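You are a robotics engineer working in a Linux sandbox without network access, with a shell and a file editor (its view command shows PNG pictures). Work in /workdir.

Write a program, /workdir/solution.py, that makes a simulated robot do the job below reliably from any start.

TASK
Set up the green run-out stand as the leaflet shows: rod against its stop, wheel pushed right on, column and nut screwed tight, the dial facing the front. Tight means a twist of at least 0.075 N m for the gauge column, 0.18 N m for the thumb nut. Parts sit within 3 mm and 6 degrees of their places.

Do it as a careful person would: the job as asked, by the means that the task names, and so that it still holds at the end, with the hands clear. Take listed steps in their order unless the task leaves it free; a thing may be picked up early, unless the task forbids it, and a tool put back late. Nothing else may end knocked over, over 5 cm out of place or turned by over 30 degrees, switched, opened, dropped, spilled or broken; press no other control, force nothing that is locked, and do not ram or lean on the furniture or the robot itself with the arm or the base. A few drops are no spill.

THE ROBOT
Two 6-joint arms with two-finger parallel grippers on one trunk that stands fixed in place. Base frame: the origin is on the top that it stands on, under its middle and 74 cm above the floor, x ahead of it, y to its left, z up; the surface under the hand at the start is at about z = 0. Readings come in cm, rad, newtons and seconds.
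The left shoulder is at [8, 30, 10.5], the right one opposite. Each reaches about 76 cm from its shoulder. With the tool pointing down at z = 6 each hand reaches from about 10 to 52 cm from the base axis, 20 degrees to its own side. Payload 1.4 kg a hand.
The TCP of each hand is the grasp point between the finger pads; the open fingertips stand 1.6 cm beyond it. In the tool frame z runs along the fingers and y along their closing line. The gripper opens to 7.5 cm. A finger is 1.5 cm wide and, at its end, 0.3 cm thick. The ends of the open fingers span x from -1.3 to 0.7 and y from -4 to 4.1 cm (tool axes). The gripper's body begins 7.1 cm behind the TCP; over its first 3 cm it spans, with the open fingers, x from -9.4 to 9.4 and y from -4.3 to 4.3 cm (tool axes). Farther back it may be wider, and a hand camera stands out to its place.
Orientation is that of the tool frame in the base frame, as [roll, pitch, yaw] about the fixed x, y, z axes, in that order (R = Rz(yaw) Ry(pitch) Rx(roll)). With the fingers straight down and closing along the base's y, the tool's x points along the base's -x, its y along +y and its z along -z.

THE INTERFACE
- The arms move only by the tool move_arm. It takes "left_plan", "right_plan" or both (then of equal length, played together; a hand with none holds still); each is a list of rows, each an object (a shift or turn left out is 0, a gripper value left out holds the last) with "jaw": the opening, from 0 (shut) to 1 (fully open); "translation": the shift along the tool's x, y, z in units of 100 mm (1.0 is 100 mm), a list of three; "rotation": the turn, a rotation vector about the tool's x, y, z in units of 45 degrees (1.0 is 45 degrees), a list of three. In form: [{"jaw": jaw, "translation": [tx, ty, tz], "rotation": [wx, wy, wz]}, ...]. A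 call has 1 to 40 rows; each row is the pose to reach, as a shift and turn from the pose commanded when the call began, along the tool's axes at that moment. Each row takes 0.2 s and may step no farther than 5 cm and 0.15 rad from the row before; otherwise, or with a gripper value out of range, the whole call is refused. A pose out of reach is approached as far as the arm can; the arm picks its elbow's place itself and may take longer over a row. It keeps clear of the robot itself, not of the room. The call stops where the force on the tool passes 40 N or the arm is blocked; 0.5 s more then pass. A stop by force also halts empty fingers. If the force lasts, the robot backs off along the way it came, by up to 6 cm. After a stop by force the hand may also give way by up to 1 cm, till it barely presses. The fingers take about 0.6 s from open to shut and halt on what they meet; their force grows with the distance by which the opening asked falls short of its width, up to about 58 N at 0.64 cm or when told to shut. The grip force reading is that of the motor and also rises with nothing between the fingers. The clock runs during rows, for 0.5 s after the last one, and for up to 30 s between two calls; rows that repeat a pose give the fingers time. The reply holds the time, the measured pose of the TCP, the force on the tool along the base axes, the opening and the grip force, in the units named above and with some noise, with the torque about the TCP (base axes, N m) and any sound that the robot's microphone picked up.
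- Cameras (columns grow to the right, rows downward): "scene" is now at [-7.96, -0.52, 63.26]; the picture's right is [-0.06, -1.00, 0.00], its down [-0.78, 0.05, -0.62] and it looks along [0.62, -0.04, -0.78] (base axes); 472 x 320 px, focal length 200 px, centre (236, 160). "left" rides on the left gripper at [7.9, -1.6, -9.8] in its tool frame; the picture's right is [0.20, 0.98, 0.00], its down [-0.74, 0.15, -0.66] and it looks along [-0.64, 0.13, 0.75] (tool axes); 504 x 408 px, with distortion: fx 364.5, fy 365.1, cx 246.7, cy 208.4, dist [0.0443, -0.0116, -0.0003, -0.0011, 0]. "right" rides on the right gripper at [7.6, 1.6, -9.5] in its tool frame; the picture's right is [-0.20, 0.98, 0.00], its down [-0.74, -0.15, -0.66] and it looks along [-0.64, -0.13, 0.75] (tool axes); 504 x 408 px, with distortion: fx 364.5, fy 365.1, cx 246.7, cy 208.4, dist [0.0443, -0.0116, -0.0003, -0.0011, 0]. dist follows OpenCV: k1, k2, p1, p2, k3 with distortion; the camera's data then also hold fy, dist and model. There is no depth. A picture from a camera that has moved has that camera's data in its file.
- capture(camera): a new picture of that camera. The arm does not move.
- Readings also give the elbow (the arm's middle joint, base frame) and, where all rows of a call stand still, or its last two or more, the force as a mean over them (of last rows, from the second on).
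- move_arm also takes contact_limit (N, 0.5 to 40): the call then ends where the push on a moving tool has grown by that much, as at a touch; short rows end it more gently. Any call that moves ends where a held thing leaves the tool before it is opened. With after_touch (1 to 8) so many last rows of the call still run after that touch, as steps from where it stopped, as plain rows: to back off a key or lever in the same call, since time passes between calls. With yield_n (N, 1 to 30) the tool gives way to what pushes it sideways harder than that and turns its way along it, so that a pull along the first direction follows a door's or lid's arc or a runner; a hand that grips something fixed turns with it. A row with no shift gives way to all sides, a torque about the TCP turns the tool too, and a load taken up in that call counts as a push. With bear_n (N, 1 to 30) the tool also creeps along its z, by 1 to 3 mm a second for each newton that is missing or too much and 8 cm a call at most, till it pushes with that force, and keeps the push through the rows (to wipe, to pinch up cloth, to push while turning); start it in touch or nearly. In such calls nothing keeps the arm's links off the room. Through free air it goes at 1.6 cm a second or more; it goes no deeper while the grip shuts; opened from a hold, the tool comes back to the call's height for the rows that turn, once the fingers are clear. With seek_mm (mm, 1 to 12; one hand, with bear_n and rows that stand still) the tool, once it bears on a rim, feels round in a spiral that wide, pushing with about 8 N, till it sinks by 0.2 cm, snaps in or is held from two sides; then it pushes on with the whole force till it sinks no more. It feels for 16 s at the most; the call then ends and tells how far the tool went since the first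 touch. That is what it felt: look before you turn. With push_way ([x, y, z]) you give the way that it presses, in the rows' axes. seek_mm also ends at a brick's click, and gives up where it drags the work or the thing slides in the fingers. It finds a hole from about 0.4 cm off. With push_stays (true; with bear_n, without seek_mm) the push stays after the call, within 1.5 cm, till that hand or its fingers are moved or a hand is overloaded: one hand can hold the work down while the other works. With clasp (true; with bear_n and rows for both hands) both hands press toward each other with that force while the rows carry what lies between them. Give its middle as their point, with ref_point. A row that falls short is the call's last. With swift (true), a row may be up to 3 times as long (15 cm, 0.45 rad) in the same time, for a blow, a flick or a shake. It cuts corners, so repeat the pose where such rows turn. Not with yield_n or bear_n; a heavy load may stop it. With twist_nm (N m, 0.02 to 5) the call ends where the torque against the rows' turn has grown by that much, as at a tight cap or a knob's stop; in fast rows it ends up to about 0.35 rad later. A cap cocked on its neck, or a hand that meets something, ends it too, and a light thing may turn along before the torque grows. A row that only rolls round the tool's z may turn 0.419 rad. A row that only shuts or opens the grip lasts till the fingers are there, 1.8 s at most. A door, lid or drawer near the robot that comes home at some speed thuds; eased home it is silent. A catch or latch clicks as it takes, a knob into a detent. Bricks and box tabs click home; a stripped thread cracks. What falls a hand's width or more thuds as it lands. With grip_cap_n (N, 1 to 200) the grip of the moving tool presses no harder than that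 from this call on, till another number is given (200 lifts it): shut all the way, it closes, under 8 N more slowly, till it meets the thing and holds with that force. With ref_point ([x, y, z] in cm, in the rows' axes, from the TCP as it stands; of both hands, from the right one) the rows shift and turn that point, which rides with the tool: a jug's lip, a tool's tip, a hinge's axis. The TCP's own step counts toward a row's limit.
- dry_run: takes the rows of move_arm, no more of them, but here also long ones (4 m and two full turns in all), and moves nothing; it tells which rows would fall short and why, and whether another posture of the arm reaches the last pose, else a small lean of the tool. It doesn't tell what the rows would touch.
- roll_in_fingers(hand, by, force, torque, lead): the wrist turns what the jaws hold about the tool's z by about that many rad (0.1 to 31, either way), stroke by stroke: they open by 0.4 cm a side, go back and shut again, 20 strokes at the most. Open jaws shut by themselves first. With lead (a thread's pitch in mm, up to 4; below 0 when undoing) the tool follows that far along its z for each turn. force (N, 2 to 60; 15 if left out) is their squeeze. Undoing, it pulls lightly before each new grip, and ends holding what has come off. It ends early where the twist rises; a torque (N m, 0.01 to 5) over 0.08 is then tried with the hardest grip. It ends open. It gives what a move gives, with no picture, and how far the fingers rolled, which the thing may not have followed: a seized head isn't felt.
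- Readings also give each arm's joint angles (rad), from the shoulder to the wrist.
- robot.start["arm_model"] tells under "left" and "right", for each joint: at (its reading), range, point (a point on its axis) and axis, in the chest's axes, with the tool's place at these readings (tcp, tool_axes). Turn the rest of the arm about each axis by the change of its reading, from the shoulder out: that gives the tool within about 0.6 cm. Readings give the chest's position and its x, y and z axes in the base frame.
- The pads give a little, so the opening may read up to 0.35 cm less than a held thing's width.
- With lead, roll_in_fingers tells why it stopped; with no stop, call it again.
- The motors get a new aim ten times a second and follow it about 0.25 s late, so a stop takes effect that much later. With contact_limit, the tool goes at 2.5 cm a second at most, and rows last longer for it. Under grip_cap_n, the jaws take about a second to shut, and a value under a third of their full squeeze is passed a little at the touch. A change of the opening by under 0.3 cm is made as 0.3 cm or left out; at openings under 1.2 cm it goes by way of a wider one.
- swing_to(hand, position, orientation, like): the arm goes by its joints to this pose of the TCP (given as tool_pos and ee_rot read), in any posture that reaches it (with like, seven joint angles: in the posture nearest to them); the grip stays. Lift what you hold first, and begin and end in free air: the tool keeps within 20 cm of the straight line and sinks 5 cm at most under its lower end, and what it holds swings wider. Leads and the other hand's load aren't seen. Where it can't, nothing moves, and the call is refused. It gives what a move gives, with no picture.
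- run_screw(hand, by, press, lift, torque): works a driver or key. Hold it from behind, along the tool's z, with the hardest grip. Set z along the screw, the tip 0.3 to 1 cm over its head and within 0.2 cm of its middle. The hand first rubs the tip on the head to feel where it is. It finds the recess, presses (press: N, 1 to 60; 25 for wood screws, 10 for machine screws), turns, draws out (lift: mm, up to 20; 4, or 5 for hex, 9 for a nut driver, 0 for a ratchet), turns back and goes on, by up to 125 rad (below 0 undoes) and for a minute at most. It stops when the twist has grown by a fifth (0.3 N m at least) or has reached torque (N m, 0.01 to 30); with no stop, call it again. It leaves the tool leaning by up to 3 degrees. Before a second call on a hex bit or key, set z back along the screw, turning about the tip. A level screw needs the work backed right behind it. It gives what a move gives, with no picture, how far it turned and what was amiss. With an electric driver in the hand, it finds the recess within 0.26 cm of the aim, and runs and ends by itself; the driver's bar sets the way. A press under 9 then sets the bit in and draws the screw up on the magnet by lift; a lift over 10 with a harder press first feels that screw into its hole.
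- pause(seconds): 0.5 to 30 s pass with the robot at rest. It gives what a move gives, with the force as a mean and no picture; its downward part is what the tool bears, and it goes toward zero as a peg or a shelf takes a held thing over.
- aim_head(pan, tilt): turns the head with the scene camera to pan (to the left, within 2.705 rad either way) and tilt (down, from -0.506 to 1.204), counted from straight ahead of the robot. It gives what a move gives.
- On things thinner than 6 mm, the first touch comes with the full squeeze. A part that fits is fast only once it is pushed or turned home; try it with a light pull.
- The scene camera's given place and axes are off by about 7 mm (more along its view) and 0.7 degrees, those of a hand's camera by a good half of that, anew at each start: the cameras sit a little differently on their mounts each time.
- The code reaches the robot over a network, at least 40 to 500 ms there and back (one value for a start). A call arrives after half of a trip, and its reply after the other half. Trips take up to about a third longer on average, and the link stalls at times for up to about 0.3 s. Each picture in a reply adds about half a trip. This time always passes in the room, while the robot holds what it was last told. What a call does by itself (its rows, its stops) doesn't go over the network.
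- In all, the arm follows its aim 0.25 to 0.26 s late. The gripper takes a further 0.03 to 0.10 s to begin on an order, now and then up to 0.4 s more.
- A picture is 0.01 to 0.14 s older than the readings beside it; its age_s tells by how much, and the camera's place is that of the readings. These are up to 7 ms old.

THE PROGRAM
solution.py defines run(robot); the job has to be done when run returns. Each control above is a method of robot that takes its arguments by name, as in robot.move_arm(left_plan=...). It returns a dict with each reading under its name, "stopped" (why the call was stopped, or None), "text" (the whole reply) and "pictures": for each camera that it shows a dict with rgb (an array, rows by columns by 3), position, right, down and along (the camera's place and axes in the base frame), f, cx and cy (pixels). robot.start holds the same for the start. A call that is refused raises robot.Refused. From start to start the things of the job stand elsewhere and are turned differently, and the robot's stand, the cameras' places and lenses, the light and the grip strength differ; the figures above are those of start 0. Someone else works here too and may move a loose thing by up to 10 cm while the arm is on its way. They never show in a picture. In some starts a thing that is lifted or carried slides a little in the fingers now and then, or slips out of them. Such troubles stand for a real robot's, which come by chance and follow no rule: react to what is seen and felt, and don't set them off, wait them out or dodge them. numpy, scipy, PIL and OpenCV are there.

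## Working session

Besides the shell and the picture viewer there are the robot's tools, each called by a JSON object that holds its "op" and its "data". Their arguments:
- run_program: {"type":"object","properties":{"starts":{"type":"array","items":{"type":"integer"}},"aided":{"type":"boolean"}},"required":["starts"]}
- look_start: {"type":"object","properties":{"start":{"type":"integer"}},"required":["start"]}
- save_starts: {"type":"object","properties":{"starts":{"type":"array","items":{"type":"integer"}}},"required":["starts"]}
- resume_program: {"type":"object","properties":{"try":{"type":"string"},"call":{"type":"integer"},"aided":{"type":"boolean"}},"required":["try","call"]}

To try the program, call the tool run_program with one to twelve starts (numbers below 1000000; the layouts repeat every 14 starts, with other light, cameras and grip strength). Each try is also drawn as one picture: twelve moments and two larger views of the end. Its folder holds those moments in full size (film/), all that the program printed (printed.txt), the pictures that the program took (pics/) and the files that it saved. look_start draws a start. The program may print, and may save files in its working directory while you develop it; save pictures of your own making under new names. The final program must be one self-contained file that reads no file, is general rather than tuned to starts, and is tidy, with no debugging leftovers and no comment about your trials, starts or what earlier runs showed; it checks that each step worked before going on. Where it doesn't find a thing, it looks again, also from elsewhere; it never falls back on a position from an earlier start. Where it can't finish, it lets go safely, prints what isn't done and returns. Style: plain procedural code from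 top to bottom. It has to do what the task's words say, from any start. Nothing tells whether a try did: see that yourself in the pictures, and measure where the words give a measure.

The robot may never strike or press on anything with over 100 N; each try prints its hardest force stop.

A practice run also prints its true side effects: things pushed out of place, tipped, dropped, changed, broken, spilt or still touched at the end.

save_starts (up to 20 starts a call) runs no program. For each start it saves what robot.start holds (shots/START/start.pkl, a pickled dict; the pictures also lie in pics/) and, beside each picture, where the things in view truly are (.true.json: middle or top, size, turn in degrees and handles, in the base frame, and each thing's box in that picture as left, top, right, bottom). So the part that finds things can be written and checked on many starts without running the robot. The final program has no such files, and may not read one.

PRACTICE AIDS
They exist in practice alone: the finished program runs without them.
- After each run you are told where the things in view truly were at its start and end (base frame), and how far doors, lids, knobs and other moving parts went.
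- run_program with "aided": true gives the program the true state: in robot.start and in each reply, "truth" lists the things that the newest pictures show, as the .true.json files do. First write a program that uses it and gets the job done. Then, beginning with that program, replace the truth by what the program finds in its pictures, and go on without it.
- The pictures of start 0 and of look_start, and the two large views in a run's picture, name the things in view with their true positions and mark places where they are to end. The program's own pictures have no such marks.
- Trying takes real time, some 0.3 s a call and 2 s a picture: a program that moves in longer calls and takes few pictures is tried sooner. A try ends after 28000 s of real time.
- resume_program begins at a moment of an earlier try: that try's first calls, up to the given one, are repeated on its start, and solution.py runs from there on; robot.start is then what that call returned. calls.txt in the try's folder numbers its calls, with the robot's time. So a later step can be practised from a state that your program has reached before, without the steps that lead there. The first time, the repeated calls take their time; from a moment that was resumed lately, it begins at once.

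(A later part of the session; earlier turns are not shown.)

```bash
cd /workdir; cat src/s6*.py src/s7*.py
```

```text
# ---------------------------------------------------------------- calibration

# How far an arm's foot, joint zeros and tool may be from what the readings say.
ARM_SPREAD = np.array([2.5, 2.5, 1, 0.02, 0.02, 0.05, 0.05, 0.02, 0.02, 0.06, 0.06, 0.06, 0.05, 0.05, 0.3, 0.005, 0.005, 0.005])
VIEW_SPREAD = np.array([0.05, 0.05, 0.05, 0.0015, 0.0015, 0.0015])


def begin(robot):
    LINK["robot"] = robot
    WHERE.clear()
    for hand in SIDE:
        mount = inv(read_pose(robot.start, hand)) @ read_camera(robot.start["pictures"][hand])
        ARM[hand] = {"given mount": mount, "mount": mount, "first foot": at(-30, 0) @ foot(hand), "views": [], "holds": None,
                     "booked": []}
        set_errors(hand, np.zeros(len(ARM_SPREAD)))
    take_in(robot.start)
    for arm in ARM.values():
        arm["aim"] = arm["q"]


def set_errors(hand, errors):
    """Take on an arm's errors. Its readings are about right for a tool that points down, which gives its true base."""
    arm, down = ARM[hand], np.array([0, 0.45, 1.35, 1.35, np.pi / 2, 0])
    arm.update(errors=errors, foot=arm["first foot"] @ twist(errors[:6]), offset=errors[6:12], tip=twist(errors[12:]))
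    level = arm["first foot"] @ turn(Z, errors[5] - SIDE[hand] * errors[6])
    arm["base"] = at(*(tool_at(hand, down) - level @ chain(hand, down)[-1])[:2, 3]) @ level


def finger_outline(opening):
    """The edges of the fingers that the camera sees against the table."""
    outer = [(0.592, 0.279, 1.603), (0.61, 0.763, -1.207), (0.644, 2.191, -4.7)]
    inner = [(-0.442, 0.013, 1.6), (-1.754, 0.013, 0.163), (-4.943, 0.224, -3.399)]
    pairs = [*zip(outer, outer[1:]), ((0.582, 0.245, 1.6), (0.52, 0.035, 1.6))]
    if opening > 3.5:
        pairs += zip(inner, inner[1:])
    return join(*[line(*apply(flip @ at(0, opening / 2), [0.92 * a + 0.08 * b, 0.08 * a + 0.92 * b]), 0.25)
                  for a, b in np.array(pairs) for flip in (SAME, MIRROR)])


def find_mount(hand, shots):
    """Find from its own fingers how the camera sits on the hand."""
    seen = inv(ARM[hand]["given mount"])
    forms = [finger_outline(shot["arms"][hand][1]) for shot in shots]
    shifts = np.r_[[0 * Z], grid(np.arange(-1.2, 1.21, 0.06), np.arange(-1.2, 1.21, 0.06), np.arange(-1.5, 1.6, 0.3))]
    score = sum(agreement(shot, form, at(*shifts.T) @ seen, blur=1.5)[0] for shot, form in zip(shots, forms))
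    terms = [(shot, form, lambda x: twist(x) @ seen, None) for shot, form in zip(shots, forms)]
    x, _, good, counts = fit(terms, [0.3, 0.3, 0.5] + [0.006] * 3, (5, 4, 3, 2, 2), np.r_[shifts[score.argmax()], 0, 0, 0])
    DEV.say("mount", hand, x, good, counts)  #dev
    if good.sum() > max(0.7 * counts.sum(), 60):
        ARM[hand].update(mount=inv(twist(x) @ seen), mounted=True)


def spot_stand(shots):
    """A rough pose of the stand from the green that the shots show on the table, and its score."""
    xs, ys = np.arange(-35, 40, 0.5), np.arange(-65, 65, 0.5)
    points = grid(xs, ys, [PLATE])
    votes = np.zeros((len(xs), len(ys)), np.float32)
    for shot in shots:
        pixels = project(shot, apply(inv(shot["camera"]), points)).reshape(len(xs), len(ys), 2)
        seen = in_sight(shot, points, screens(shot, tuple(WHERE))).reshape(votes.shape)
        votes += (2 * sample(coloured(shot, "green"), pixels) - 1) * seen
    cells, best = grid(np.arange(-22, 22.1, 0.5), np.arange(-22, 22.1, 0.5), [0]), (0, None)
    for yaw in np.radians(np.arange(-30, 31, 3)):
        x, y, _ = apply(turn(Z, -yaw), cells).T
        pattern = np.select([(abs(x) < 3.5) & (abs(y) < 10), (abs(x - 4) < 8.6) & (abs(y) < 16),
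                             (abs(x - 4) < 13) & (abs(y) < 20)], [-1, 1, -0.3]).reshape(89, 89)
        score = cv2.filter2D(np.clip(votes, -1, 1), -1, pattern.astype(np.float32), borderType=cv2.BORDER_CONSTANT)
        i, j = np.unravel_index(score.argmax(), score.shape)
        if score[i, j] > best[0]:
            best = score[i, j], at(xs[i], ys[j]) @ turn(Z, yaw)
    return best


def sight_stand(shot, rough):
    """Fix a shot's camera on the stand's edges and keep it for the calibration; whether that worked."""
    bodies = screens(shot, ("stand",))
    starts = [inv(shot["camera"])]
    if rough:
        found = spot_stand([shot])[1]
        starts += [] if found is None else [starts[0] @ found]
        green = dict(shot, images={}, colours={}, rgb=np.repeat(150 * coloured(shot, "green")[..., None], 3, 2))
        starts = [start @ twist(fit([(green, STAND_OUTLINE, lambda x: start @ twist(x), bodies)],
                                    [3] * 3 + [0.1] * 3, (20, 14, 10, 6, 4))[0]) for start in starts]
    for start in starts:
        x, information, good, counts = fit([(shot, STAND, lambda x: inv(twist(x)) @ start, bodies)],
                                           [1.5] * 3 + [0.05] * 3, (8, 5, 3, 2, 2))
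        DEV.say("stand", shot["hand"], rough, good, counts, untwist(inv(shot["camera"]) @ inv(start) @ twist(x)))  #dev
        if good[0] > max(120, 0.72 * counts[0]):
            shot.update(camera=inv(start) @ twist(x), sighted=True)
            noise = np.linalg.inv(information + np.eye(6)) + np.diag(VIEW_SPREAD ** 2)
            ARM[shot["hand"]]["views"].append((shot["arms"][shot["hand"]][0], shot["camera"], np.linalg.inv(np.linalg.cholesky(noise))))
            return True
    return False


def calibrate(hand):
    """Fit an arm's errors to the places from which its camera has seen the stand."""
    arm = ARM[hand]
    q, cameras, scales = (np.array(each) for each in zip(*arm["views"]))

    def misses(errors):
        set_errors(hand, errors)
        return (scales @ untwist(inv(cameras) @ tool_at(hand, q) @ arm["mount"])[..., None])[..., 0]

    errors = arm["errors"]
    for attempt in range(6):
        miss = misses(errors)
        weight = np.repeat(1 / (1 + (length(miss) / 6) ** 2 * (attempt > 2)), 6)
        rows = np.array([(misses(errors + step) - miss).ravel() / 1e-5 for step in 1e-5 * np.eye(len(errors))])
        errors = errors - np.linalg.solve(rows * weight @ rows.T + np.diag(ARM_SPREAD ** -2),
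                                          rows @ (weight * miss.ravel()) + errors / ARM_SPREAD ** 2)
    set_errors(hand, errors)
    DEV.say("calibrated", hand, len(q), length(miss).round(1))  #dev


def renew(shots):
    """Give shots that did not show the stand their camera's place by the newest calibration."""
    for shot in shots:
        if not shot.get("sighted"):
            shot["camera"] = tool_at(shot["hand"], shot["arms"][shot["hand"]][0]) @ ARM[shot["hand"]]["mount"]


def find_stand():
    """Raise the arms, look round for the stand and make its frame the room's."""
    WHERE["unknown"] = SAME
    for hand, arm in ARM.items():
        up = np.array([arm["q"][0], 0.0, 1.3, 1.5, np.pi / 2, 0])
        drive(hand, list(joint_path(hand, [arm["q"], arm["q"] - (0, 0.25, 0, 0, 0, 0), up], 4.0)))
        park(hand)
    shots = []
    for attempt in range(3):
        for hand, side in SIDE.items():
            own = []
            for y, opening in ((24, OPEN), (10, 4.5), (-2, NARROW)):
                choices = viewpoints(hand, (2 - 6 * attempt, side * y, 2), 32, 45, 0.68, 17, OPEN)
                for q in sorted(choices, key=lambda q: length(q - ARM[hand]["q"]))[:3]:
                    if travel(hand, q, jaw=opening):
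                        own.append(snap(hand))
                        break
            park(hand)
            if not ARM[hand].get("mounted"):
                find_mount(hand, own)
            shots += own
        renew(shots)
        score, pose = spot_stand(shots)
        DEV.say("spot", score, untwist(pose))  #dev
        if score > 900 and all(arm.get("mounted") for arm in ARM.values()):
            break
    else:
        raise Trouble("the green stand is nowhere to be seen")
    for hand, arm in ARM.items():
        arm["first foot"] = inv(pose) @ arm["first foot"]
        set_errors(hand, arm["errors"])
    WHERE["stand"] = SAME
    renew(shots)
    return shots


def learn_arm(hand, shots):
    """Show the stand to an arm's camera from very different postures."""
    arm, tried = ARM[hand], []
    for attempt in range(24):
        if len(arm["views"]) >= 11:
            break
        choices = viewpoints(hand, [(3, -5, 2), (3, 0, 2), (3, 5, 2)], 22, 50, 0.62, 15.5)
        if not len(choices):
            break
        known = np.array([view[0] for view in arm["views"]] + tried + [arm["q"]])
        novelty = length((choices[:, None] - known) * (2, 2, 2, 2, 1.5, 0.6)).min(1)
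        tried.append(choices[(novelty - 0.12 * length(choices - arm["q"])).argmax()])
        if travel(hand, tried[-1], jaw=NARROW):
            shots.append(snap(hand))
            if (len(arm["views"]) > 2 and sight_stand(shots[-1], False)) or sight_stand(shots[-1], True):
                calibrate(hand)
                renew(shots)
    for shot in shots:
        if shot["hand"] == hand and not shot.get("sighted"):
            sight_stand(shot, False)
    if len(arm["views"]) < 6:
        raise Trouble(f"the {hand} camera cannot make out the stand")
    calibrate(hand)
    renew(shots)


def table_points():
    return grid(np.arange(-31, 33, 3.0), np.arange(-48, 49, 3.0), [1.0])


def covers(shot, points, bodies):
    """Whether a shot shows points of the table from near enough and steeply enough."""
    ways = shot["camera"][:3, 3] - points
    return (length(ways) < 55) & (unit(ways)[:, 2] > 0.45) & in_sight(shot, points, bodies)


def sweep(hand, shots, points, most):
    """Take shots till an arm can add little to the points of the table that two of them show."""
    for _ in range(most):
        wanting = 2 - np.minimum(sum(covers(shot, points, screens(shot, ("unknown",))) * 1 for shot in shots), 2)
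        mine = length(points - ARM[hand]["foot"][:3, 3]) < length(points - ARM[OTHER[hand]]["foot"][:3, 3]) + 10
        wanting = wanting * mine
        if wanting.sum() < 10:
            return
        choices = viewpoints(hand, points[wanting > 0], 28, 48, 0.6, 15.5)
        views = [pretend(hand, q, shots[0]) for q in choices]
        gains = np.array([wanting @ covers(view, points, screens(view, ("unknown",))) for view in views])
        if gains.max(initial=0) < 10:
            return
        if travel(hand, choices[gains.argmax()]):
            shots.append(snap(hand))
            DEV.say("sweep", hand, gains.max(), wanting.sum())  #dev
            if sight_stand(shots[-1], False):
                calibrate(hand)
                renew(shots)


# ---------------------------------------------------------------- finding things

def uncovered(shot, without, border):
    """A small image that is 1 where a shot looks at the table past the robot and all known things but some."""
    height, width = shot["rgb"].shape[:2]
    v, u = grid(np.arange(3, height, 6), np.arange(3, width, 6)).T
    ways = np.c_[(u - shot["cx"]) / shot["f"], (v - shot["cy"]) / shot["fy"], 1 + 0 * u] @ shot["camera"][:3, :3].T
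    eye = shot["camera"][:3, 3]
    free = ~hidden(screens(shot, without), eye, eye + ways * (eye[2] / np.maximum(-ways[:, 2:], 0.2)))
    return cv2.erode(free.reshape(-1, len(range(3, width, 6))).astype(np.float32), np.ones((2 * border + 1,) * 2))


def candidates(name, shots, near, reach):
    """The likeliest places, within reach of a place, of a thing's middle: where all views show its colour."""
    thing = KIND[name]
    xs, ys = (np.arange(max(centre - reach, -limit), min(centre + reach, limit), 0.6) for centre, limit in zip(near, (42, 60)))
    heights = np.unique([round(apply(rest, thing["middle"])[2] + base) for rest in thing["rests"] for base in (0, 2)])
    points = grid(heights, xs, ys)[:, [1, 2, 0]].reshape(-1, len(ys), 3).astype(np.float32)
    flat = ("unknown", name) + (() if thing["colour"] in ("clutter", "pale", "green") else ("stand", "cradle", "board", "arm"))
    votes, voters = np.zeros((2,) + points.shape[:2], np.float32)
    for shot in shots:
        local = apply(inv(shot["camera"]).astype(np.float32), points)
        pixels = project(shot, local)
        weight = sample(uncovered(shot, flat, 2 if thing["colour"] == "clutter" else 1), (pixels - 3) / 6) * framed(shot, local) * np.minimum(35 / length(local), 1) ** 3
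        votes += weight * sample(coloured(shot, thing["colour"]), pixels)
        voters += weight
    size = 4 if thing["colour"] == "pale" else 1
    surround = cv2.GaussianBlur(votes / (voters + 0.01), (0, 0), 8 * size) / (cv2.GaussianBlur(1.0 * (voters > 0), (0, 0), 8 * size) + 0.01)
    heat = votes / (voters + 0.4) * (gaps(furniture((name, "unknown")), points, 0) > (1 if thing["colour"] == "clutter" else -0.3))
    heat = (cv2.GaussianBlur(heat, (0, 0), size) * (1 - 1.8 * surround)).reshape(len(heights), -1)
    points = points.reshape(len(heights), -1, 3)[heat.argmax(0), np.arange(heat.shape[1])]
    heat = heat.max(0)
    DEV.S["heat"] = heat.reshape(len(xs), -1), voters[:len(xs)]  #dev
    while heat.max() > 0.08:
        best = points[heat.argmax()]
        DEV.say("  candidate", name, best, heat.max())  #dev
        yield best
        heat = heat * (length((points - best)[:, :2]) > 6 * thing["step"])


def best_views(name, shots, points, most):
    """The few shots that show some points best and from different sides, each with the solids in its way."""
    offers = []
    for shot in shots:
        way = shot["camera"][:3, 3] - points.mean(0)
        if framed(shot, apply(inv(shot["camera"]), points)).mean() > 0.3 and length(way) < 70:
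            bodies = screens(shot, (name, "unknown"))
            offers.append([in_sight(shot, points, bodies).mean() ** 2 / (length(way) + 10), unit(way), shot, bodies])
    views = []
    while offers and len(views) < most:
        offers.sort(key=lambda offer: offer[0])
        worth, way, shot, bodies = offers.pop()
        if worth < 0.001:
            break
        views.append((shot, bodies))
        for offer in offers:
            offer[0] *= min(0.5 + length(offer[1] - way), 1)
    return views


def match(name, views, poses, blur):
    """How well a thing's edges match some views, at each of many poses close to the first."""
    form = KIND[name]["form"]
    scores, counts = zip(*[agreement(shot, form, inv(shot["camera"]) @ poses, bodies, blur) for shot, bodies in views])
    return np.dot(counts, scores) / (sum(counts) + 0.15 * len(form["points"]))


def likeness(name, views, pose, summed=False):
    """How well a thing at a pose explains some views by its edges and colours: on average, or summed over the edges."""
    thing, scores, counts, matches = KIND[name], [], [], []
    for shot, bodies in views:
        local = inv(shot["camera"]) @ pose
        score, count = agreement(shot, thing["form"], at(*grid([0, -0.07, 0.07], [0, -0.07, 0.07]).T) @ local, bodies)
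        scores.append(score.max())
        counts.append(count)
        for colour, points, way in thing["skin"]:
            seen = in_sight(shot, apply(pose, points), bodies) & ((inv(local)[:3, 3] - points) @ way >= 0)
            matches += list(sample(coloured(shot, colour), project(shot, apply(local, points))[None])[0, seen])
    edge = np.dot(scores, counts) - 0.15 * sum(counts) if summed else np.dot(scores, counts) / (sum(counts) + 0.15 * len(thing["form"]["points"]))
    edge *= 1 - min(max(-0.6 - apply(pose, thing["hull"])[:, 2].min(), 0) / 4, 0.5)
    return edge * min(1, 0.2 + (np.mean(matches) if matches else 0.8))


def refine(name, views, pose, spread=0.4, level=False):
    """Fit a resting thing's pose to some views: first by trying many small moves, then on the nearest edges.

    With level, its height and its lean stay as they are.
    """
    thing = KIND[name]
    give = np.array([1, thing["wobble"], thing["wobble"]]) * (1e-4 if level else 1)
    points = apply(pose, thing["hull"])
    centre = at(*points.mean(0))
    along = np.linalg.svd(points[:, :2] - centre[:2, 3], full_matrices=False)[2][0]
    radius = length(points[:, :2] - centre[:2, 3]).max()
    for size, blur in ((spread, 2), (0.2, 1), (0.08, 1)):
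        steps = RANDOM.normal(0, size, (500, 6)) * (1, 1, *give * (0.3, 1, 1), min(1 / radius, 0.3))
        steps[:250] *= 0.2
        steps[:250, :2] += np.outer(RANDOM.uniform(-1, 1, 250), along) * size * radius * (not level)
        steps[0] = 0
        poses = centre @ twist(steps) @ inv(centre) @ pose
        pose = poses[(match(name, views, poses, blur) - (0.15 if level else 0.01) * length(steps[:, :3])).argmax()]

    def moved(x):
        return centre @ twist(x) @ inv(centre) @ pose

    terms = [(shot, thing["form"], lambda x, seen=inv(shot["camera"]): seen @ moved(x), bodies) for shot, bodies in views]
    shift = 0.04 if level else 0.3
    return moved(fit(terms, [shift, shift, *give * (0.2, 1, 1), 0.1], (5, 3, 2) if thing["wobble"] > 0.1 else (3, 2))[0])


def guesses(name, views, place):
    """The poses of a thing with its middle near a place whose edges match best, lying in any of its ways."""
    thing, found = KIND[name], []
    step = thing["step"]
    beside = gaps(furniture((name, "unknown")), place[None] * (1, 1, 0) + Z, 0)[0] < 2
    raised = name == "dial" or (beside and name not in FIXTURES)
    cells = step * np.array([0, -1, 1, -2, 2, -3, 3, -4, 4])
    shifts = at(*grid(cells, cells, [2.2, 1.1, 0] if raised else [0]).T)
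    for rest in thing["rests"]:
        rest = at(*-apply(rest, thing["middle"])[:2]) @ rest
        yaws = around(int(2 * np.pi * np.percentile(length(apply(rest, thing["hull"])[:, :2]), 70) / (1.6 * step)))
        if length(apply(rest, thing["hull"]).std(0)[:2] @ [[1], [-1]]) < 0.03 and abs(rest[2, 2]) > 0.99:
            yaws = yaws[:1]
        for yaw in yaws[np.cos(yaws) > (0.9 if name == "leaflet" else -2)]:
            poses = shifts @ at(*place[:2]) @ turn(Z, yaw) @ rest
            scores = match(name, views, poses, round(5 * step))
            found.append((scores.max(), poses[scores.argmax()]))
    return [pose for _, pose in sorted(found, key=lambda each: -each[0])[:4]]


def identify(name, shots, poses, spread=0.4):
    """The best fit of a thing from some rough poses, and its likeness."""
    thing = KIND[name]
    views = best_views(name, shots, apply(poses[0], thing["hull"][::len(thing["hull"]) // 40 + 1]), 5)
    if not views:
        return 0, poses[0]
    poses = [refine(name, views, pose, spread) for pose in poses]
    pose = max(poses, key=lambda pose: likeness(name, views, pose))
    for _ in range(2 if len(thing["twins"]) else 0):
        twins = sorted(pose @ np.array(thing["twins"]), key=lambda twin: -likeness(name, views, twin, True))[:2]
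        pose = max([pose] + [refine(name, views, twin) for twin in twins], key=lambda pose: likeness(name, views, pose, True))
    return likeness(name, views, pose), pose


def detect(name, shots, near=(0, 0), reach=100, most=8):
    """The best match of a thing in some shots, and its likeness."""
    holder, seat = HOMES.get(name, (None, None))
    best = identify(name, shots, [WHERE[holder] @ seat]) if holder in WHERE else (0, None)
    for _, place in zip(range(most), candidates(name, shots, near, reach)):
        if best[0] > KIND[name]["sure"]:
            break
        views = best_views(name, shots, place + 1.5 * BALL_SIDES * (1, 1, 0.3) + 0.5 * Z, 4)
        if views:
            found = identify(name, shots, guesses(name, views, place))
            DEV.say("   match", found[0], untwist(found[1]))  #dev
            best = max(best, found, key=lambda each: each[0])
    return best
```

```bash
cd /workdir; cat src/s8*.py src/s9*.py
```

```text
# ---------------------------------------------------------------- planning grips
# A grip is the pose of a part in the tool's frame.

SPINS = turn(Z, around(24))
CORNERS = [(0.59, 0, 1.6), (-0.45, 0, 1.6), (-9.4, 0, -5.2), (10.7, 0, -8.6)]  # of the fingers and the camera
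SPARE, STAND_OFF = 1.4, 4.5  # how much wider than a part the fingers open, and from how far they close in


def part(name, pinches, alike, seat, depth, on="stand", screwed=0.0):
    """How a part is handled.

    A pinch is a point, the axis along which the fingers close on it, the width there and a cost. The poses
    in alike make no difference. The part sinks by depth onto its seat, a pose in the frame of what it sits on.
    """
    grips, widths, costs = [], [], []
    for point, axis, width, cost in pinches:
        across = Y if axis[0] else X
        centre = frame(np.array([np.cross(axis, across), axis, across]).T, point)
        for flip in (SAME, turn(Z, np.pi))[:1 if len(alike) >= len(SPINS) else 2]:
            for x, z, shallow in ((0, 1.3, 1.1), (-0.05, 1.15, 0.7), (-0.1, 0.95, 0.4), (-0.2, 0.55, 0.15), (-0.3, -0.1, 0)):
                grips += list(at(x, 0, z) @ turn(Y, around(36)) @ flip @ inv(centre))
                widths += [width] * 36
                costs += [cost + shallow] * 36
    grips, widths, costs = np.array(grips), np.array(widths), np.array(costs)
    palm = np.r_[LINK_BALLS[6], LINK_BALLS[6] @ MIRROR]
    fingers = gaps(KIND[name]["form"], apply(inv(grips), finger_balls(widths)), FINGER_BALLS[:, 3]).min(1)
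    free = (fingers > -0.1) & (gaps(KIND[name]["form"], apply(inv(grips), palm[:, :3]), palm[:, 3]).min(1) > 0.5)
    return {"grips": grips[free], "widths": widths[free], "costs": costs[free], "alike": np.array(alike),
            "seat": seat, "depth": depth, "on": on, "screwed": screwed}


def either_end(height):
    return np.r_[SPINS, SPINS @ at(0, 0, height) @ FLIP]


VEE_PINCHES = [((0, 0, 2), Y, 2.6, 0), ((0, 0, 2.4), X, 5.6, 0.4)]
PART = {name: part(name, *details) for name, details in {
    "vee": (VEE_PINCHES, SPINS[::12], at(0, 7, PLATE), 0.92),
    "second vee": (VEE_PINCHES, SPINS[::12], at(0, -7, PLATE), 0.92),
    "stop": ([((0, 0, 3.2), Y, 1.58, 0), ((0, 0, 4.2), Y, 1.58, 0.2)], SPINS, at(0, 13.35, 2.23), 1.5),
    "rod": ([((0, 0, z), Y, 1.2, abs(z - 11.3) / 2) for z in (11.3, 10, 12.6)], SPINS, at(0, 12.55, 5.85) @ UPRIGHT, 1.6),
    "wheel": ([((0, 0, 0), Y, 4, 0)], either_end(0), at(0, 0, 22.4), 2.5, "rod"),
    "column": ([((0, 0, z), Y, 1.2, z / 20) for z in (3.2, 4.6, 5.6, 6.4, 7.2)] + [((0, 0, 1.1), Y, 2.6, 0.2)],
               SPINS, at(7, 0, PLATE), 1.22, "stand", 0.075),
    "sleeve": ([((0, 0, 2.5), Y, 2.56, 0), ((0, 0, 3.9), Y, 2.56, 0.1), ((0, 0, 1.1), Y, 2.56, 0.1)],
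               either_end(5), at(7, 0, 4.23), 8.2),
    "arm": ([((x, 0, 0.7), Y, 2.2, abs(x + 1) / 4) for x in (-1, -3.2, 1.5)] + [((-1.5, 0, 0.7), Z, 1.4, 0)],
            [SAME, at(0, 0, 1.4) @ FLIP], at(7, 0, 9.23), 3.2),
    "nut": ([((0, 0, 0.8), Y, 2.8, 0), ((0, 0, 0.8), Z, 1.6, 0)], either_end(1.6), at(7, 0, 10.63), 1.8, "stand", 0.18),
    "dial": ([((0, 0, 0), apply(turn(X, angle), Y), 5.25, abs(angle) / 2) for angle in (-0.9, -0.45, 0, 0.45, 0.9)]
             + [((0, y, z), X, 2, 0.1) for y, z in ((0, 0.8), (1.2, 0), (-1.2, 0))] + [((0, 0, -4), Y, 0.78, 2.5)], [SAME], at(-7, 0, 4.4), 4.6, "arm"),
}.items()}
DONE = []  # the parts that are in place


def goal_of(name):
    """Where a part belongs, and the direction from which it goes there."""
    pose = WHERE[PART[name]["on"]] @ PART[name]["seat"]
    if name == "dial":
        pose = at(pose[0, 3], pose[1, 3], PART["arm"]["seat"][2, 3] + PART[name]["seat"][2, 3])
    return pose, pose[:3, 2] if name == "wheel" else Z


def options(hand, name, poses, lift, costs, grips=None, without=(), most=500):
    """Add to the costs of grips that of holding a part at the best of some poses; gives the tool's poses too.

    The hand has to come and go along its fingers, and to move with the part by lift.
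    """
    grips, widths = grips or (PART[name]["grips"], PART[name]["widths"])
    openings = np.minimum(widths + SPARE, OPEN)
    grip = np.repeat(np.nonzero(np.isfinite(costs))[0], len(poses))
    tools = np.resize(poses, (len(grip), 4, 4)) @ inv(grips)[grip]
    lowest = apply(tools, CORNERS)[..., 2] - abs(tools[:, 2, 1:2]) * (openings[grip, None] / 2 + (0.3, 0.3, 2.4, 0))
    keep = (lowest.min(1) > 0.05) & (tools[:, 2, 2] < 0.3)
    grip, tools, free, postures = grip[keep], tools[keep], np.ones(keep.sum()), np.zeros((keep.sum(), 0, 6))
    for up, back in ((0, 0), (1, 0), (0, 1), (0.5, 0), (0, 0.5)):
        q = joints_for(hand, at(*up * lift) @ tools @ at(0, 0, -back * STAND_OFF))
        free = np.minimum(free, leeway(hand, q))
        grip, tools, postures, free = (each[free > 0.04] for each in (grip, tools, np.concatenate([postures, q[:, None]], 1), free))
    cost = costs[grip] + 0.1 / free + 1.2 * (1 + tools[:, 2, 2]) + (length(tools[:, :2, 3] - ARM[hand]["base"][:2, 3]) / 58) ** 4
    best = np.argsort(cost + RANDOM.uniform(0, 3, len(cost)))[:most]
    room, bodies = np.full(len(best), 3.0), furniture((name, *without))
    for stage, jaws in ((0, openings), (0, widths), (1, widths), (2, openings), (3, widths), (4, openings)):
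        if len(best):
            room = np.minimum(room, clearance(hand, postures[best, stage], jaws[grip[best]], bodies, shun=False))
            best, room = best[room > 0.08], room[room > 0.08]
    cost[best] += 0.3 / (room + 0.1)
    best = best[np.argsort(-cost[best])]
    totals, chosen = np.full(len(grips), np.inf), np.tile(SAME, (len(grips), 1, 1))
    totals[grip[best]], chosen[grip[best]] = cost[best], tools[best]
    return totals, chosen


def seat_options(hand, name, costs, grips=None, without=()):
    """The options for putting a part in its place. The dial may go in turned, and screws want room to turn."""
    goal, way = goal_of(name)
    lift = way * (PART[name]["depth"] + 1.5)
    totals, tools = options(hand, name, goal @ PART[name]["alike"], lift, costs, grips, without)
    if name == "dial":
        turned, others = options(hand, name, goal @ SPINS, lift, costs + 2, grips, without)
        totals, tools = np.minimum(totals, turned), np.where((totals < turned)[:, None, None], tools, others)
    if PART[name]["screwed"]:
        spins = (leeway(hand, joints_for(hand, goal @ SPINS @ inv(goal) @ tools[:, None])) > 0.04).sum(1)
        totals = totals + 12 * (1 + tools[:, 2, 2]) + 12 / (spins + 0.1) - 1.5
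    return totals, tools


STEADY = {"vee": (0, 1), "second vee": (0, 1), "stop": (1,), "rod": (0,), "wheel": (1,), "column": (0, 0, 1), "sleeve": (0,),
          "arm": (0, 1), "nut": (0,), "dial": (0, 1)}  # the rests in which a part may be left
LIFT = 3.5 * Z


def free_places(name, count):
    """Poses in which a part can be put down for a while, well away from all else and mostly between the arms."""
    thing, middle = KIND[name], (ARM["left"]["base"] + ARM["right"]["base"])[:2, 3] / 2
    spots = np.r_[RANDOM.uniform((8, -18), (26, 18), (4 * count, 2)), RANDOM.uniform((8, -45), (40, 45), (6 * count, 2))]
    rests = np.array(thing["rests"])[RANDOM.choice(STEADY[name], len(spots))]
    poses = at(*(middle + RANDOM.permutation(spots)).T) @ turn(Z, RANDOM.uniform(0, 2 * np.pi, len(spots))) @ rests
    points = thing["hull"][::len(thing["hull"]) // 30 + 1]
    room = gaps(furniture((name,)), apply(poses, points), 0, 4.5).min(1)
    poses = poses[np.argsort(-room, kind="stable")[:min(count, (room > 3).sum())]]
    if name == "column":
        ledges = at(*grid([6.5, 9], [-13, -10.5, 10.5, 13], [PLATE]).T)
        poses = np.r_[poses, ledges[gaps(furniture((name, "stand")), apply(ledges, points), 0).min(1) > 2]]
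    return poses


def rested(name, pose, play=0.0):
    """A pose set level in the rest that it is near; if it is about on the table, within play of that."""
    middle = KIND[name]["middle"]
    for rest in KIND[name]["rests"]:
        offset = pose @ inv(rest)
        level = turn(Z, np.arctan2(offset[1, 0], offset[0, 0])) @ rest
        shift = apply(pose, middle) - apply(level, middle)
        if offset[2, 2] > np.cos(0.07):
            return at(*shift[:2], np.clip(shift[2], -play, play) if shift[2] < 0.45 else shift[2]) @ level
    return pose


def likest(name, pose, other):
    """Of the poses that make no difference to a part, the one nearest to another."""
    poses = pose @ PART[name]["alike"]
    pose = poses[length(untwist(inv(poses) @ other)[:, 3:]).argmin()]
    return pose @ turn(Z, untwist(inv(pose) @ other)[5] * (len(poses) >= len(SPINS)))


def misfit(name, pose, other):
    """By how many cm and rad two poses of a part differ."""
    pose = likest(name, pose, other)
    middle = KIND[name]["hull"].mean(0)
    return length(apply(pose, middle) - apply(other, middle)), length(untwist(inv(pose) @ other)[3:])


def cheapest(hand, costs, tools, place=None, extra=0):
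    best = costs.argmin()
    return {"cost": costs[best] + extra, "hand": hand, "grip": best, "tool": tools[best], "place": place}


def plan(name, aside=False, without=()):
    """The cheapest way to move a part on: its cost, the hand, the grip, the tool's pose and a place on the table.

    Without a place the part goes straight to its seat; else it is put down there to be gripped anew.
    """
    costs, alike = PART[name]["costs"], PART[name]["alike"]
    picks = {hand: options(hand, name, rested(name, WHERE[name]) @ alike, LIFT, costs, without=without, most=1200) for hand in SIDE}
    plans = [cheapest(hand, seat_options(hand, name, totals, without=without)[0], tools, extra=np.inf if aside else 0)
             for hand, (totals, tools) in picks.items()]
    if min(each["cost"] for each in plans) > 5.5:
        seats = {hand: seat_options(hand, name, costs, without=without)[0] for hand in SIDE}
        for place in free_places(name, 24):
            after = min(options(hand, name, place @ alike, LIFT, seats[hand], None, without, 40)[0].min() for hand in SIDE)
            plans += [cheapest(hand, options(hand, name, place @ alike, 2 * Z, totals, None, without, 40)[0], tools, place,
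                               min(after, 12 + length(place[:2, 3]) / 10) + 1) for hand, (totals, tools) in picks.items()]
    return min(plans, key=lambda each: each["cost"])


# ---------------------------------------------------------------- looking at parts

CAMERA_SPREAD = np.array([0.3, 0.3, 0.3, 0.006, 0.006, 0.006])  # how far a camera may be from where the joints put it


def marks(name, pose=None):
    """A few points on a thing."""
    hull = KIND[name]["hull"]
    return apply(WHERE[name] if pose is None else pose, hull[::len(hull) // 40 + 1])


def face(hand, points, without, shots=(), near=19, steep=0.5, lowest=11.5):
    """Take a camera to where it shows some points well, from another side than some shots; whether it got there."""
    set_errors(hand, ARM[hand]["errors"])
    middle, offers = points.mean(0), []
    shrink = np.linalg.inv(np.linalg.cholesky(np.cov(points.T) + 4 * np.eye(3)))  # a view along a long thing adds little
    for far in (near + 9, near + 22):
        for q in viewpoints(hand, middle, near, far, steep, lowest, OPEN):
            view = pretend(hand, q, ARM[hand]["shot"], OPEN)
            way = view["camera"][:3, 3] - middle
            side = min([1] + [length(np.cross(unit(shrink @ way), unit(shrink @ (shot["camera"][:3, 3] - middle)))) for shot in shots])
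            seen = in_sight(view, points, screens(view, without)).mean()
            offers.append((seen ** 2 * (0.2 + side) / length(way) / (12 + length(q - ARM[hand]["q"])), q))
        if len(offers) > 20:
            break
    return any(travel(hand, q, jaw=OPEN) for _, q in sorted(offers, key=lambda offer: -offer[0])[:5])


def anchor(shot, without=()):
    """Fix a shot's camera on the stand and the parts in place, as far as they show, and trim the arm to it."""
    seen = inv(shot["camera"])
    terms = [(shot, KIND[name]["form"], lambda x, pose=seen @ WHERE[name]: inv(twist(x)) @ pose, screens(shot, (name,)))
             for name in ["stand"] + DONE if name not in without]
    steps = np.r_[np.zeros((1, 6)), RANDOM.normal(0, 1, (700, 6)) * CAMERA_SPREAD]
    scores, counts = zip(*[agreement(shot, form, place(steps), bodies, 2) for _, form, place, bodies in terms])
    start = steps[(np.dot(counts, scores) - 0.3 * length(steps / CAMERA_SPREAD) ** 2).argmax()]
    x, _, good, counts = fit(terms, CAMERA_SPREAD / 2, (5, 4, 3, 2), start)
    DEV.say("anchor", shot["hand"], x, good, counts)  #dev
    if good.sum() > max(40, 0.55 * counts.sum()):
        shot["camera"] = shot["camera"] @ twist(x)
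        ARM[shot["hand"]]["foot"] = shot["camera"] @ seen @ ARM[shot["hand"]]["foot"]
    return shot


def close_shots(name, near):
    """Two shots of the place where a thing was last seen, by the nearer hand if it can."""
    shots = []
    for hand in sorted(SIDE, key=lambda hand: length(ARM[hand]["base"][:3, 3] - marks(name).mean(0))):
        if len(shots) < 2:
            park(OTHER[hand])
        while len(shots) < 2 and face(hand, marks(name), (name,), shots, near):
            shots.append(anchor(snap(hand), (name,)))
    return shots


def look(name):
    """Find a part anew: where it was, else round there, else anywhere on the table."""
    enough = 0.72 * KIND[name]["sure"]
    for reach in (14, 25, 100, 100):
        shots = close_shots(name, 19)
        score, pose = identify(name, shots, [rested(name, WHERE[name], 0.2)])
        DEV.say("look", name, score, untwist(pose), misfit(name, pose, WHERE[name]))  #dev
        if score > enough + 0.12:
            WHERE[name] = pose
            return
        if reach > 14:
            shots += close_shots(name, 33)
        for hand in SIDE if reach > 25 else ():
            park(OTHER[hand])
            sweep(hand, shots, table_points(), 12)
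        other, found = detect(name, shots, marks(name).mean(0)[:2], reach)
        DEV.say("search", name, reach, other)  #dev
        if score > max(enough, other - 0.03):
            WHERE[name] = pose
            return
        if other > 0.8 * enough:
            WHERE[name] = found
    raise Trouble(f"the {name} is nowhere to be seen")


def measure(hand):
    """Find how a part sits in the fingers, with the other camera too if that watches; gives its likeness."""
    arm, name = ARM[hand], ARM[hand]["holds"]
    shots = [anchor(snap(each)) for each in [hand] + [OTHER[hand]] * arm["watched"]]
    views = [(shot, screens(shot, (name,))) for shot in shots]
    sight = turn(Y, -0.68)  # its z runs along the hand camera's view, which tells little of depth
    held, grips = tool(hand) @ sight, [inv(sight) @ arm["grip"]] * 2
    spread = np.array([0.2, 0.05, 0.2, 0.01, 0.05, 0.01]) * (1 if arm["watched"] else np.array([1, 1, 0.08, 1, 0.15, 1]))
    for size, blur in ((2.5, 2), (0.8, 1)):
        steps = RANDOM.normal(0, size, (600, 6)) * spread * RANDOM.uniform(0, 1.3, (600, 1))
        steps[0] = 0
        grips[1] = twist(steps[match(name, views, held @ twist(steps) @ grips[1], blur).argmax()]) @ grips[1]
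    found = []
    for grip, doubt in zip(grips, (0, 0.04)):
        terms = [(shot, KIND[name]["form"], lambda x, seen=inv(shot["camera"]) @ held: seen @ twist(x) @ grip, bodies)
                 for shot, bodies in views]
        x, _, good, counts = fit(terms, spread, (4, 3, 2, 2))
        found.append((match(name, views, (held @ twist(x) @ grip)[None], 0)[0] - doubt, sight @ twist(x) @ grip))
        DEV.say("measure", name, found[-1][0], untwist(found[-1][1] @ inv(arm["grip"])), good, counts)  #dev
    score, arm["grip"] = max(found, key=lambda each: each[0])
    WHERE[name] = tool(hand) @ arm["grip"]
    DEV.say("held", name, untwist(WHERE[name]))  #dev
    return score


# ---------------------------------------------------------------- picking up and putting down

def reach(hand, poses, jaw=None):
    """Take the tool to the first of some poses, with the other arm out of the way of them all."""
    set_errors(hand, ARM[hand]["errors"])
    ARM[hand]["booked"] = list(joints_for(hand, np.array(poses)))
    park(OTHER[hand])
    if not travel(hand, ARM[hand]["booked"][0], jaw):
        raise Trouble(f"the {hand} arm finds no free way")


def pick(name, step):
    """Take a part as planned and lift it."""
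    hand, grip, width = step["hand"], PART[name]["grips"][step["grip"]], PART[name]["widths"][step["grip"]]
    arm, pose = ARM[hand], step["tool"]
    reach(hand, [pose @ at(0, 0, -STAND_OFF), pose], min(width + SPARE, OPEN))
    shot = anchor(snap(hand), (name,))
    views, seen = [(shot, screens(shot, (name,)))], rested(name, WHERE[name], 0.2)
    if in_sight(shot, marks(name), views[0][1]).mean() > 0.2:
        seen = refine(name, views, seen, 0.2, level=True)
        score, (shift, angle) = match(name, views, seen[None], 0)[0], misfit(name, seen, WHERE[name])
        DEV.say("stand-off", name, score, shift, angle, untwist(seen))  #dev
        if score < 0.55 * KIND[name]["sure"] or shift > 0.9 or angle > 0.2:
            raise Trouble(f"the {name} is not where it was")
    WHERE[name] = likest(name, seen, pose @ grip)
    pose = WHERE[name] @ inv(grip)
    settle(hand, pose @ at(0, 0, -2.8), 0.15)
    settle(hand, pose, 0.1, step=0.7)
    set_jaw(hand, 0)
    DEV.say("gripped", name, arm["opening"], width)  #dev
    if abs(arm["opening"] - width + 0.15) > 0.4:
        raise Trouble(f"the fingers did not close on the {name}")
    slip = untwist(inv(tool(hand)) @ pose)
    arm.update(holds=name, grip=twist(slip * (1, 0, 1, 0, 1, 0)) @ grip, width=width)
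    glide(hand, at(*LIFT) @ pose, 0.7)


def release(hand):
    """Open the fingers and draw them back."""
    arm = ARM[hand]
    pose = tool(hand)
    drive(hand, list(np.linspace(arm["aim"], arm["q"], 6)[1:]), pressing=True)
    arm["holds"] = None
    set_jaw(hand, min(arm["width"] + SPARE, OPEN))
    arm["aim"] = arm["q"]
    glide(hand, pose @ at(0, 0, -STAND_OFF), 0.7)
    arm["booked"] = []


def fitting(hand, name):
    """The tool's pose that puts the held part in its place."""
    arm = ARM[hand]
    costs, tools = seat_options(hand, name, np.zeros(1), (arm["grip"][None], np.array([arm["width"]])))
    if costs[0] == np.inf:
        raise Trouble(f"the {name} cannot be put in place as it is held")
    return tools[0]


def hover(hand, name):
    """Hold a part just off its seat and measure it there with both cameras; gives its pose when seated."""
    arm, other = ARM[hand], OTHER[hand]
    goal, way = goal_of(name)
    pose, depth = fitting(hand, name), PART[name]["depth"]
    goal = likest(name, goal, pose @ arm["grip"])
    reach(hand, [at(*way * (depth + 1.5)) @ pose, pose, pose @ at(0, 0, -STAND_OFF)])
    shots = [pretend(hand, arm["q"], arm["shot"])]
    arm["watched"] = face(other, np.r_[marks(name), marks(name, goal)], (name,), shots, 16, 0.25, 7)
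    measure(hand)
    return goal


def height_of(hand, goal, way):
    return (WHERE[ARM[hand]["holds"]] - goal)[:3, 3] @ way


def lower(hand, goal, way, depth):
    """Lower a held part on its way to a goal till it is stopped; gives the height at which that is.

    While the part is more than depth from the goal, what the joints lag is made up for.
    """
    arm = ARM[hand]
    seated, bias, waits = goal @ inv(arm["grip"]), np.zeros(6), 3
    asked = height = height_of(hand, goal, way)
    while asked > -0.7 and height - asked < 0.7:
        astray = length((WHERE[arm["holds"]] - goal)[:3, 3] - way * height)
        step = np.clip(abs(height - depth) / 2, 0.35, 1)
        if depth + 0.1 < height < depth + 0.55 and astray > 0.07 and waits:
            step, waits = 0.03, waits - 1
        heights = np.linspace(asked, asked - step, 4)[1:]
        drive(hand, list(joints_for(hand, at(*np.outer(heights, way).T) @ seated) + bias), pressing=True)
        asked, height = heights[-1], height_of(hand, goal, way)
        DEV.say("lower", asked, height, WHERE[arm["holds"]][:3, 3] - goal[:3, 3], untwist(WHERE[arm["holds"]] @ inv(goal))[3:])  #dev
        if height > depth + 0.1:
            bias += 0.6 * (joints_for(hand, at(*way * height) @ seated) - arm["q"])
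    return height


def press(hand, goal, way, least):
    """Push a held part home, keeping it straight, with more and more force but at least some; gives its height."""
    arm, bias, force = ARM[hand], np.zeros(6), 0
    height = height_of(hand, goal, way)
    while force < least or (height > 0.1 and force < 30):
        force += 1.5 + force / 6
        q = joints_for(hand, at(*way * height) @ goal @ inv(arm["grip"]))
        bias += 0.5 * (q - arm["q"])
        aim = q + bias + strain(hand, q, WHERE[arm["holds"]][:3, 3], -way * force)
        lag = untwist(inv(tool(hand)) @ tool_at(hand, aim))
        if length(lag[:3]) > 6.5 or length(lag[3:]) > 0.27:
            break
        if drive(hand, list(np.linspace(arm["aim"], aim, 4)[1:]), pressing=True)["stopped"]:
            break
        height = height_of(hand, goal, way)
        DEV.say("press", force, height, WHERE[arm["holds"]][:3, 3] - goal[:3, 3], untwist(WHERE[arm["holds"]] @ inv(goal))[3:], bias)  #dev
    return height


def insert(hand, name):
    """Put a held part on its seat."""
    arm, way, depth = ARM[hand], goal_of(name)[1], PART[name]["depth"]
    goal = hover(hand, name)
    for attempt in range(5):
        settle(hand, at(*way * (depth + 1.2)) @ goal @ inv(arm["grip"]), 0.15)
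        height = lower(hand, goal, way, depth)
        DEV.say("inserted", name, attempt, height)  #dev
        if PART[name]["screwed"]:
            return measure(hand)
        if height < depth - 0.15:
            height = press(hand, goal, way, 7 if name == "wheel" else 0)
        if height < 0.2:
            return
        measure(hand)
    raise Trouble(f"the {name} does not go in")


def put_down(hand, name, place):
    """Leave a held part on the table."""
    arm = ARM[hand]
    costs, tools = options(hand, name, place @ PART[name]["alike"], 2 * Z, np.zeros(1), (arm["grip"][None], np.array([arm["width"]])))
    if costs[0] == np.inf:
        raise Trouble(f"the {name} cannot be put down as it is held")
    reach(hand, [at(0, 0, 2) @ tools[0], tools[0]])
    lower(hand, tools[0] @ arm["grip"], Z, 0.3)
    release(hand)


# ---------------------------------------------------------------- the job

def survey():
    """Calibrate the arms and find everything on the table."""
    shots = find_stand()
    for hand in SIDE:
        learn_arm(hand, shots)
        sweep(hand, shots, table_points(), 10)
        park(hand)
    for name in FIXTURES + ("vee", "second vee", "stop", "wheel", "rod", "sleeve", "nut", "dial", "arm", "column"):
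        score, pose = detect(name, shots)
        DEV.say("found", name, score, pose is not None and untwist(pose))  #dev
        if score > 0.55 * KIND[name]["sure"]:
            WHERE[name] = pose
    if "leaflet" in WHERE:
        del WHERE["unknown"]
    DEV.keep("survey", shots=shots)  #dev


def run(robot):
    robot = DEV.start(robot, globals())  #dev
    begin(robot)
    survey()
```

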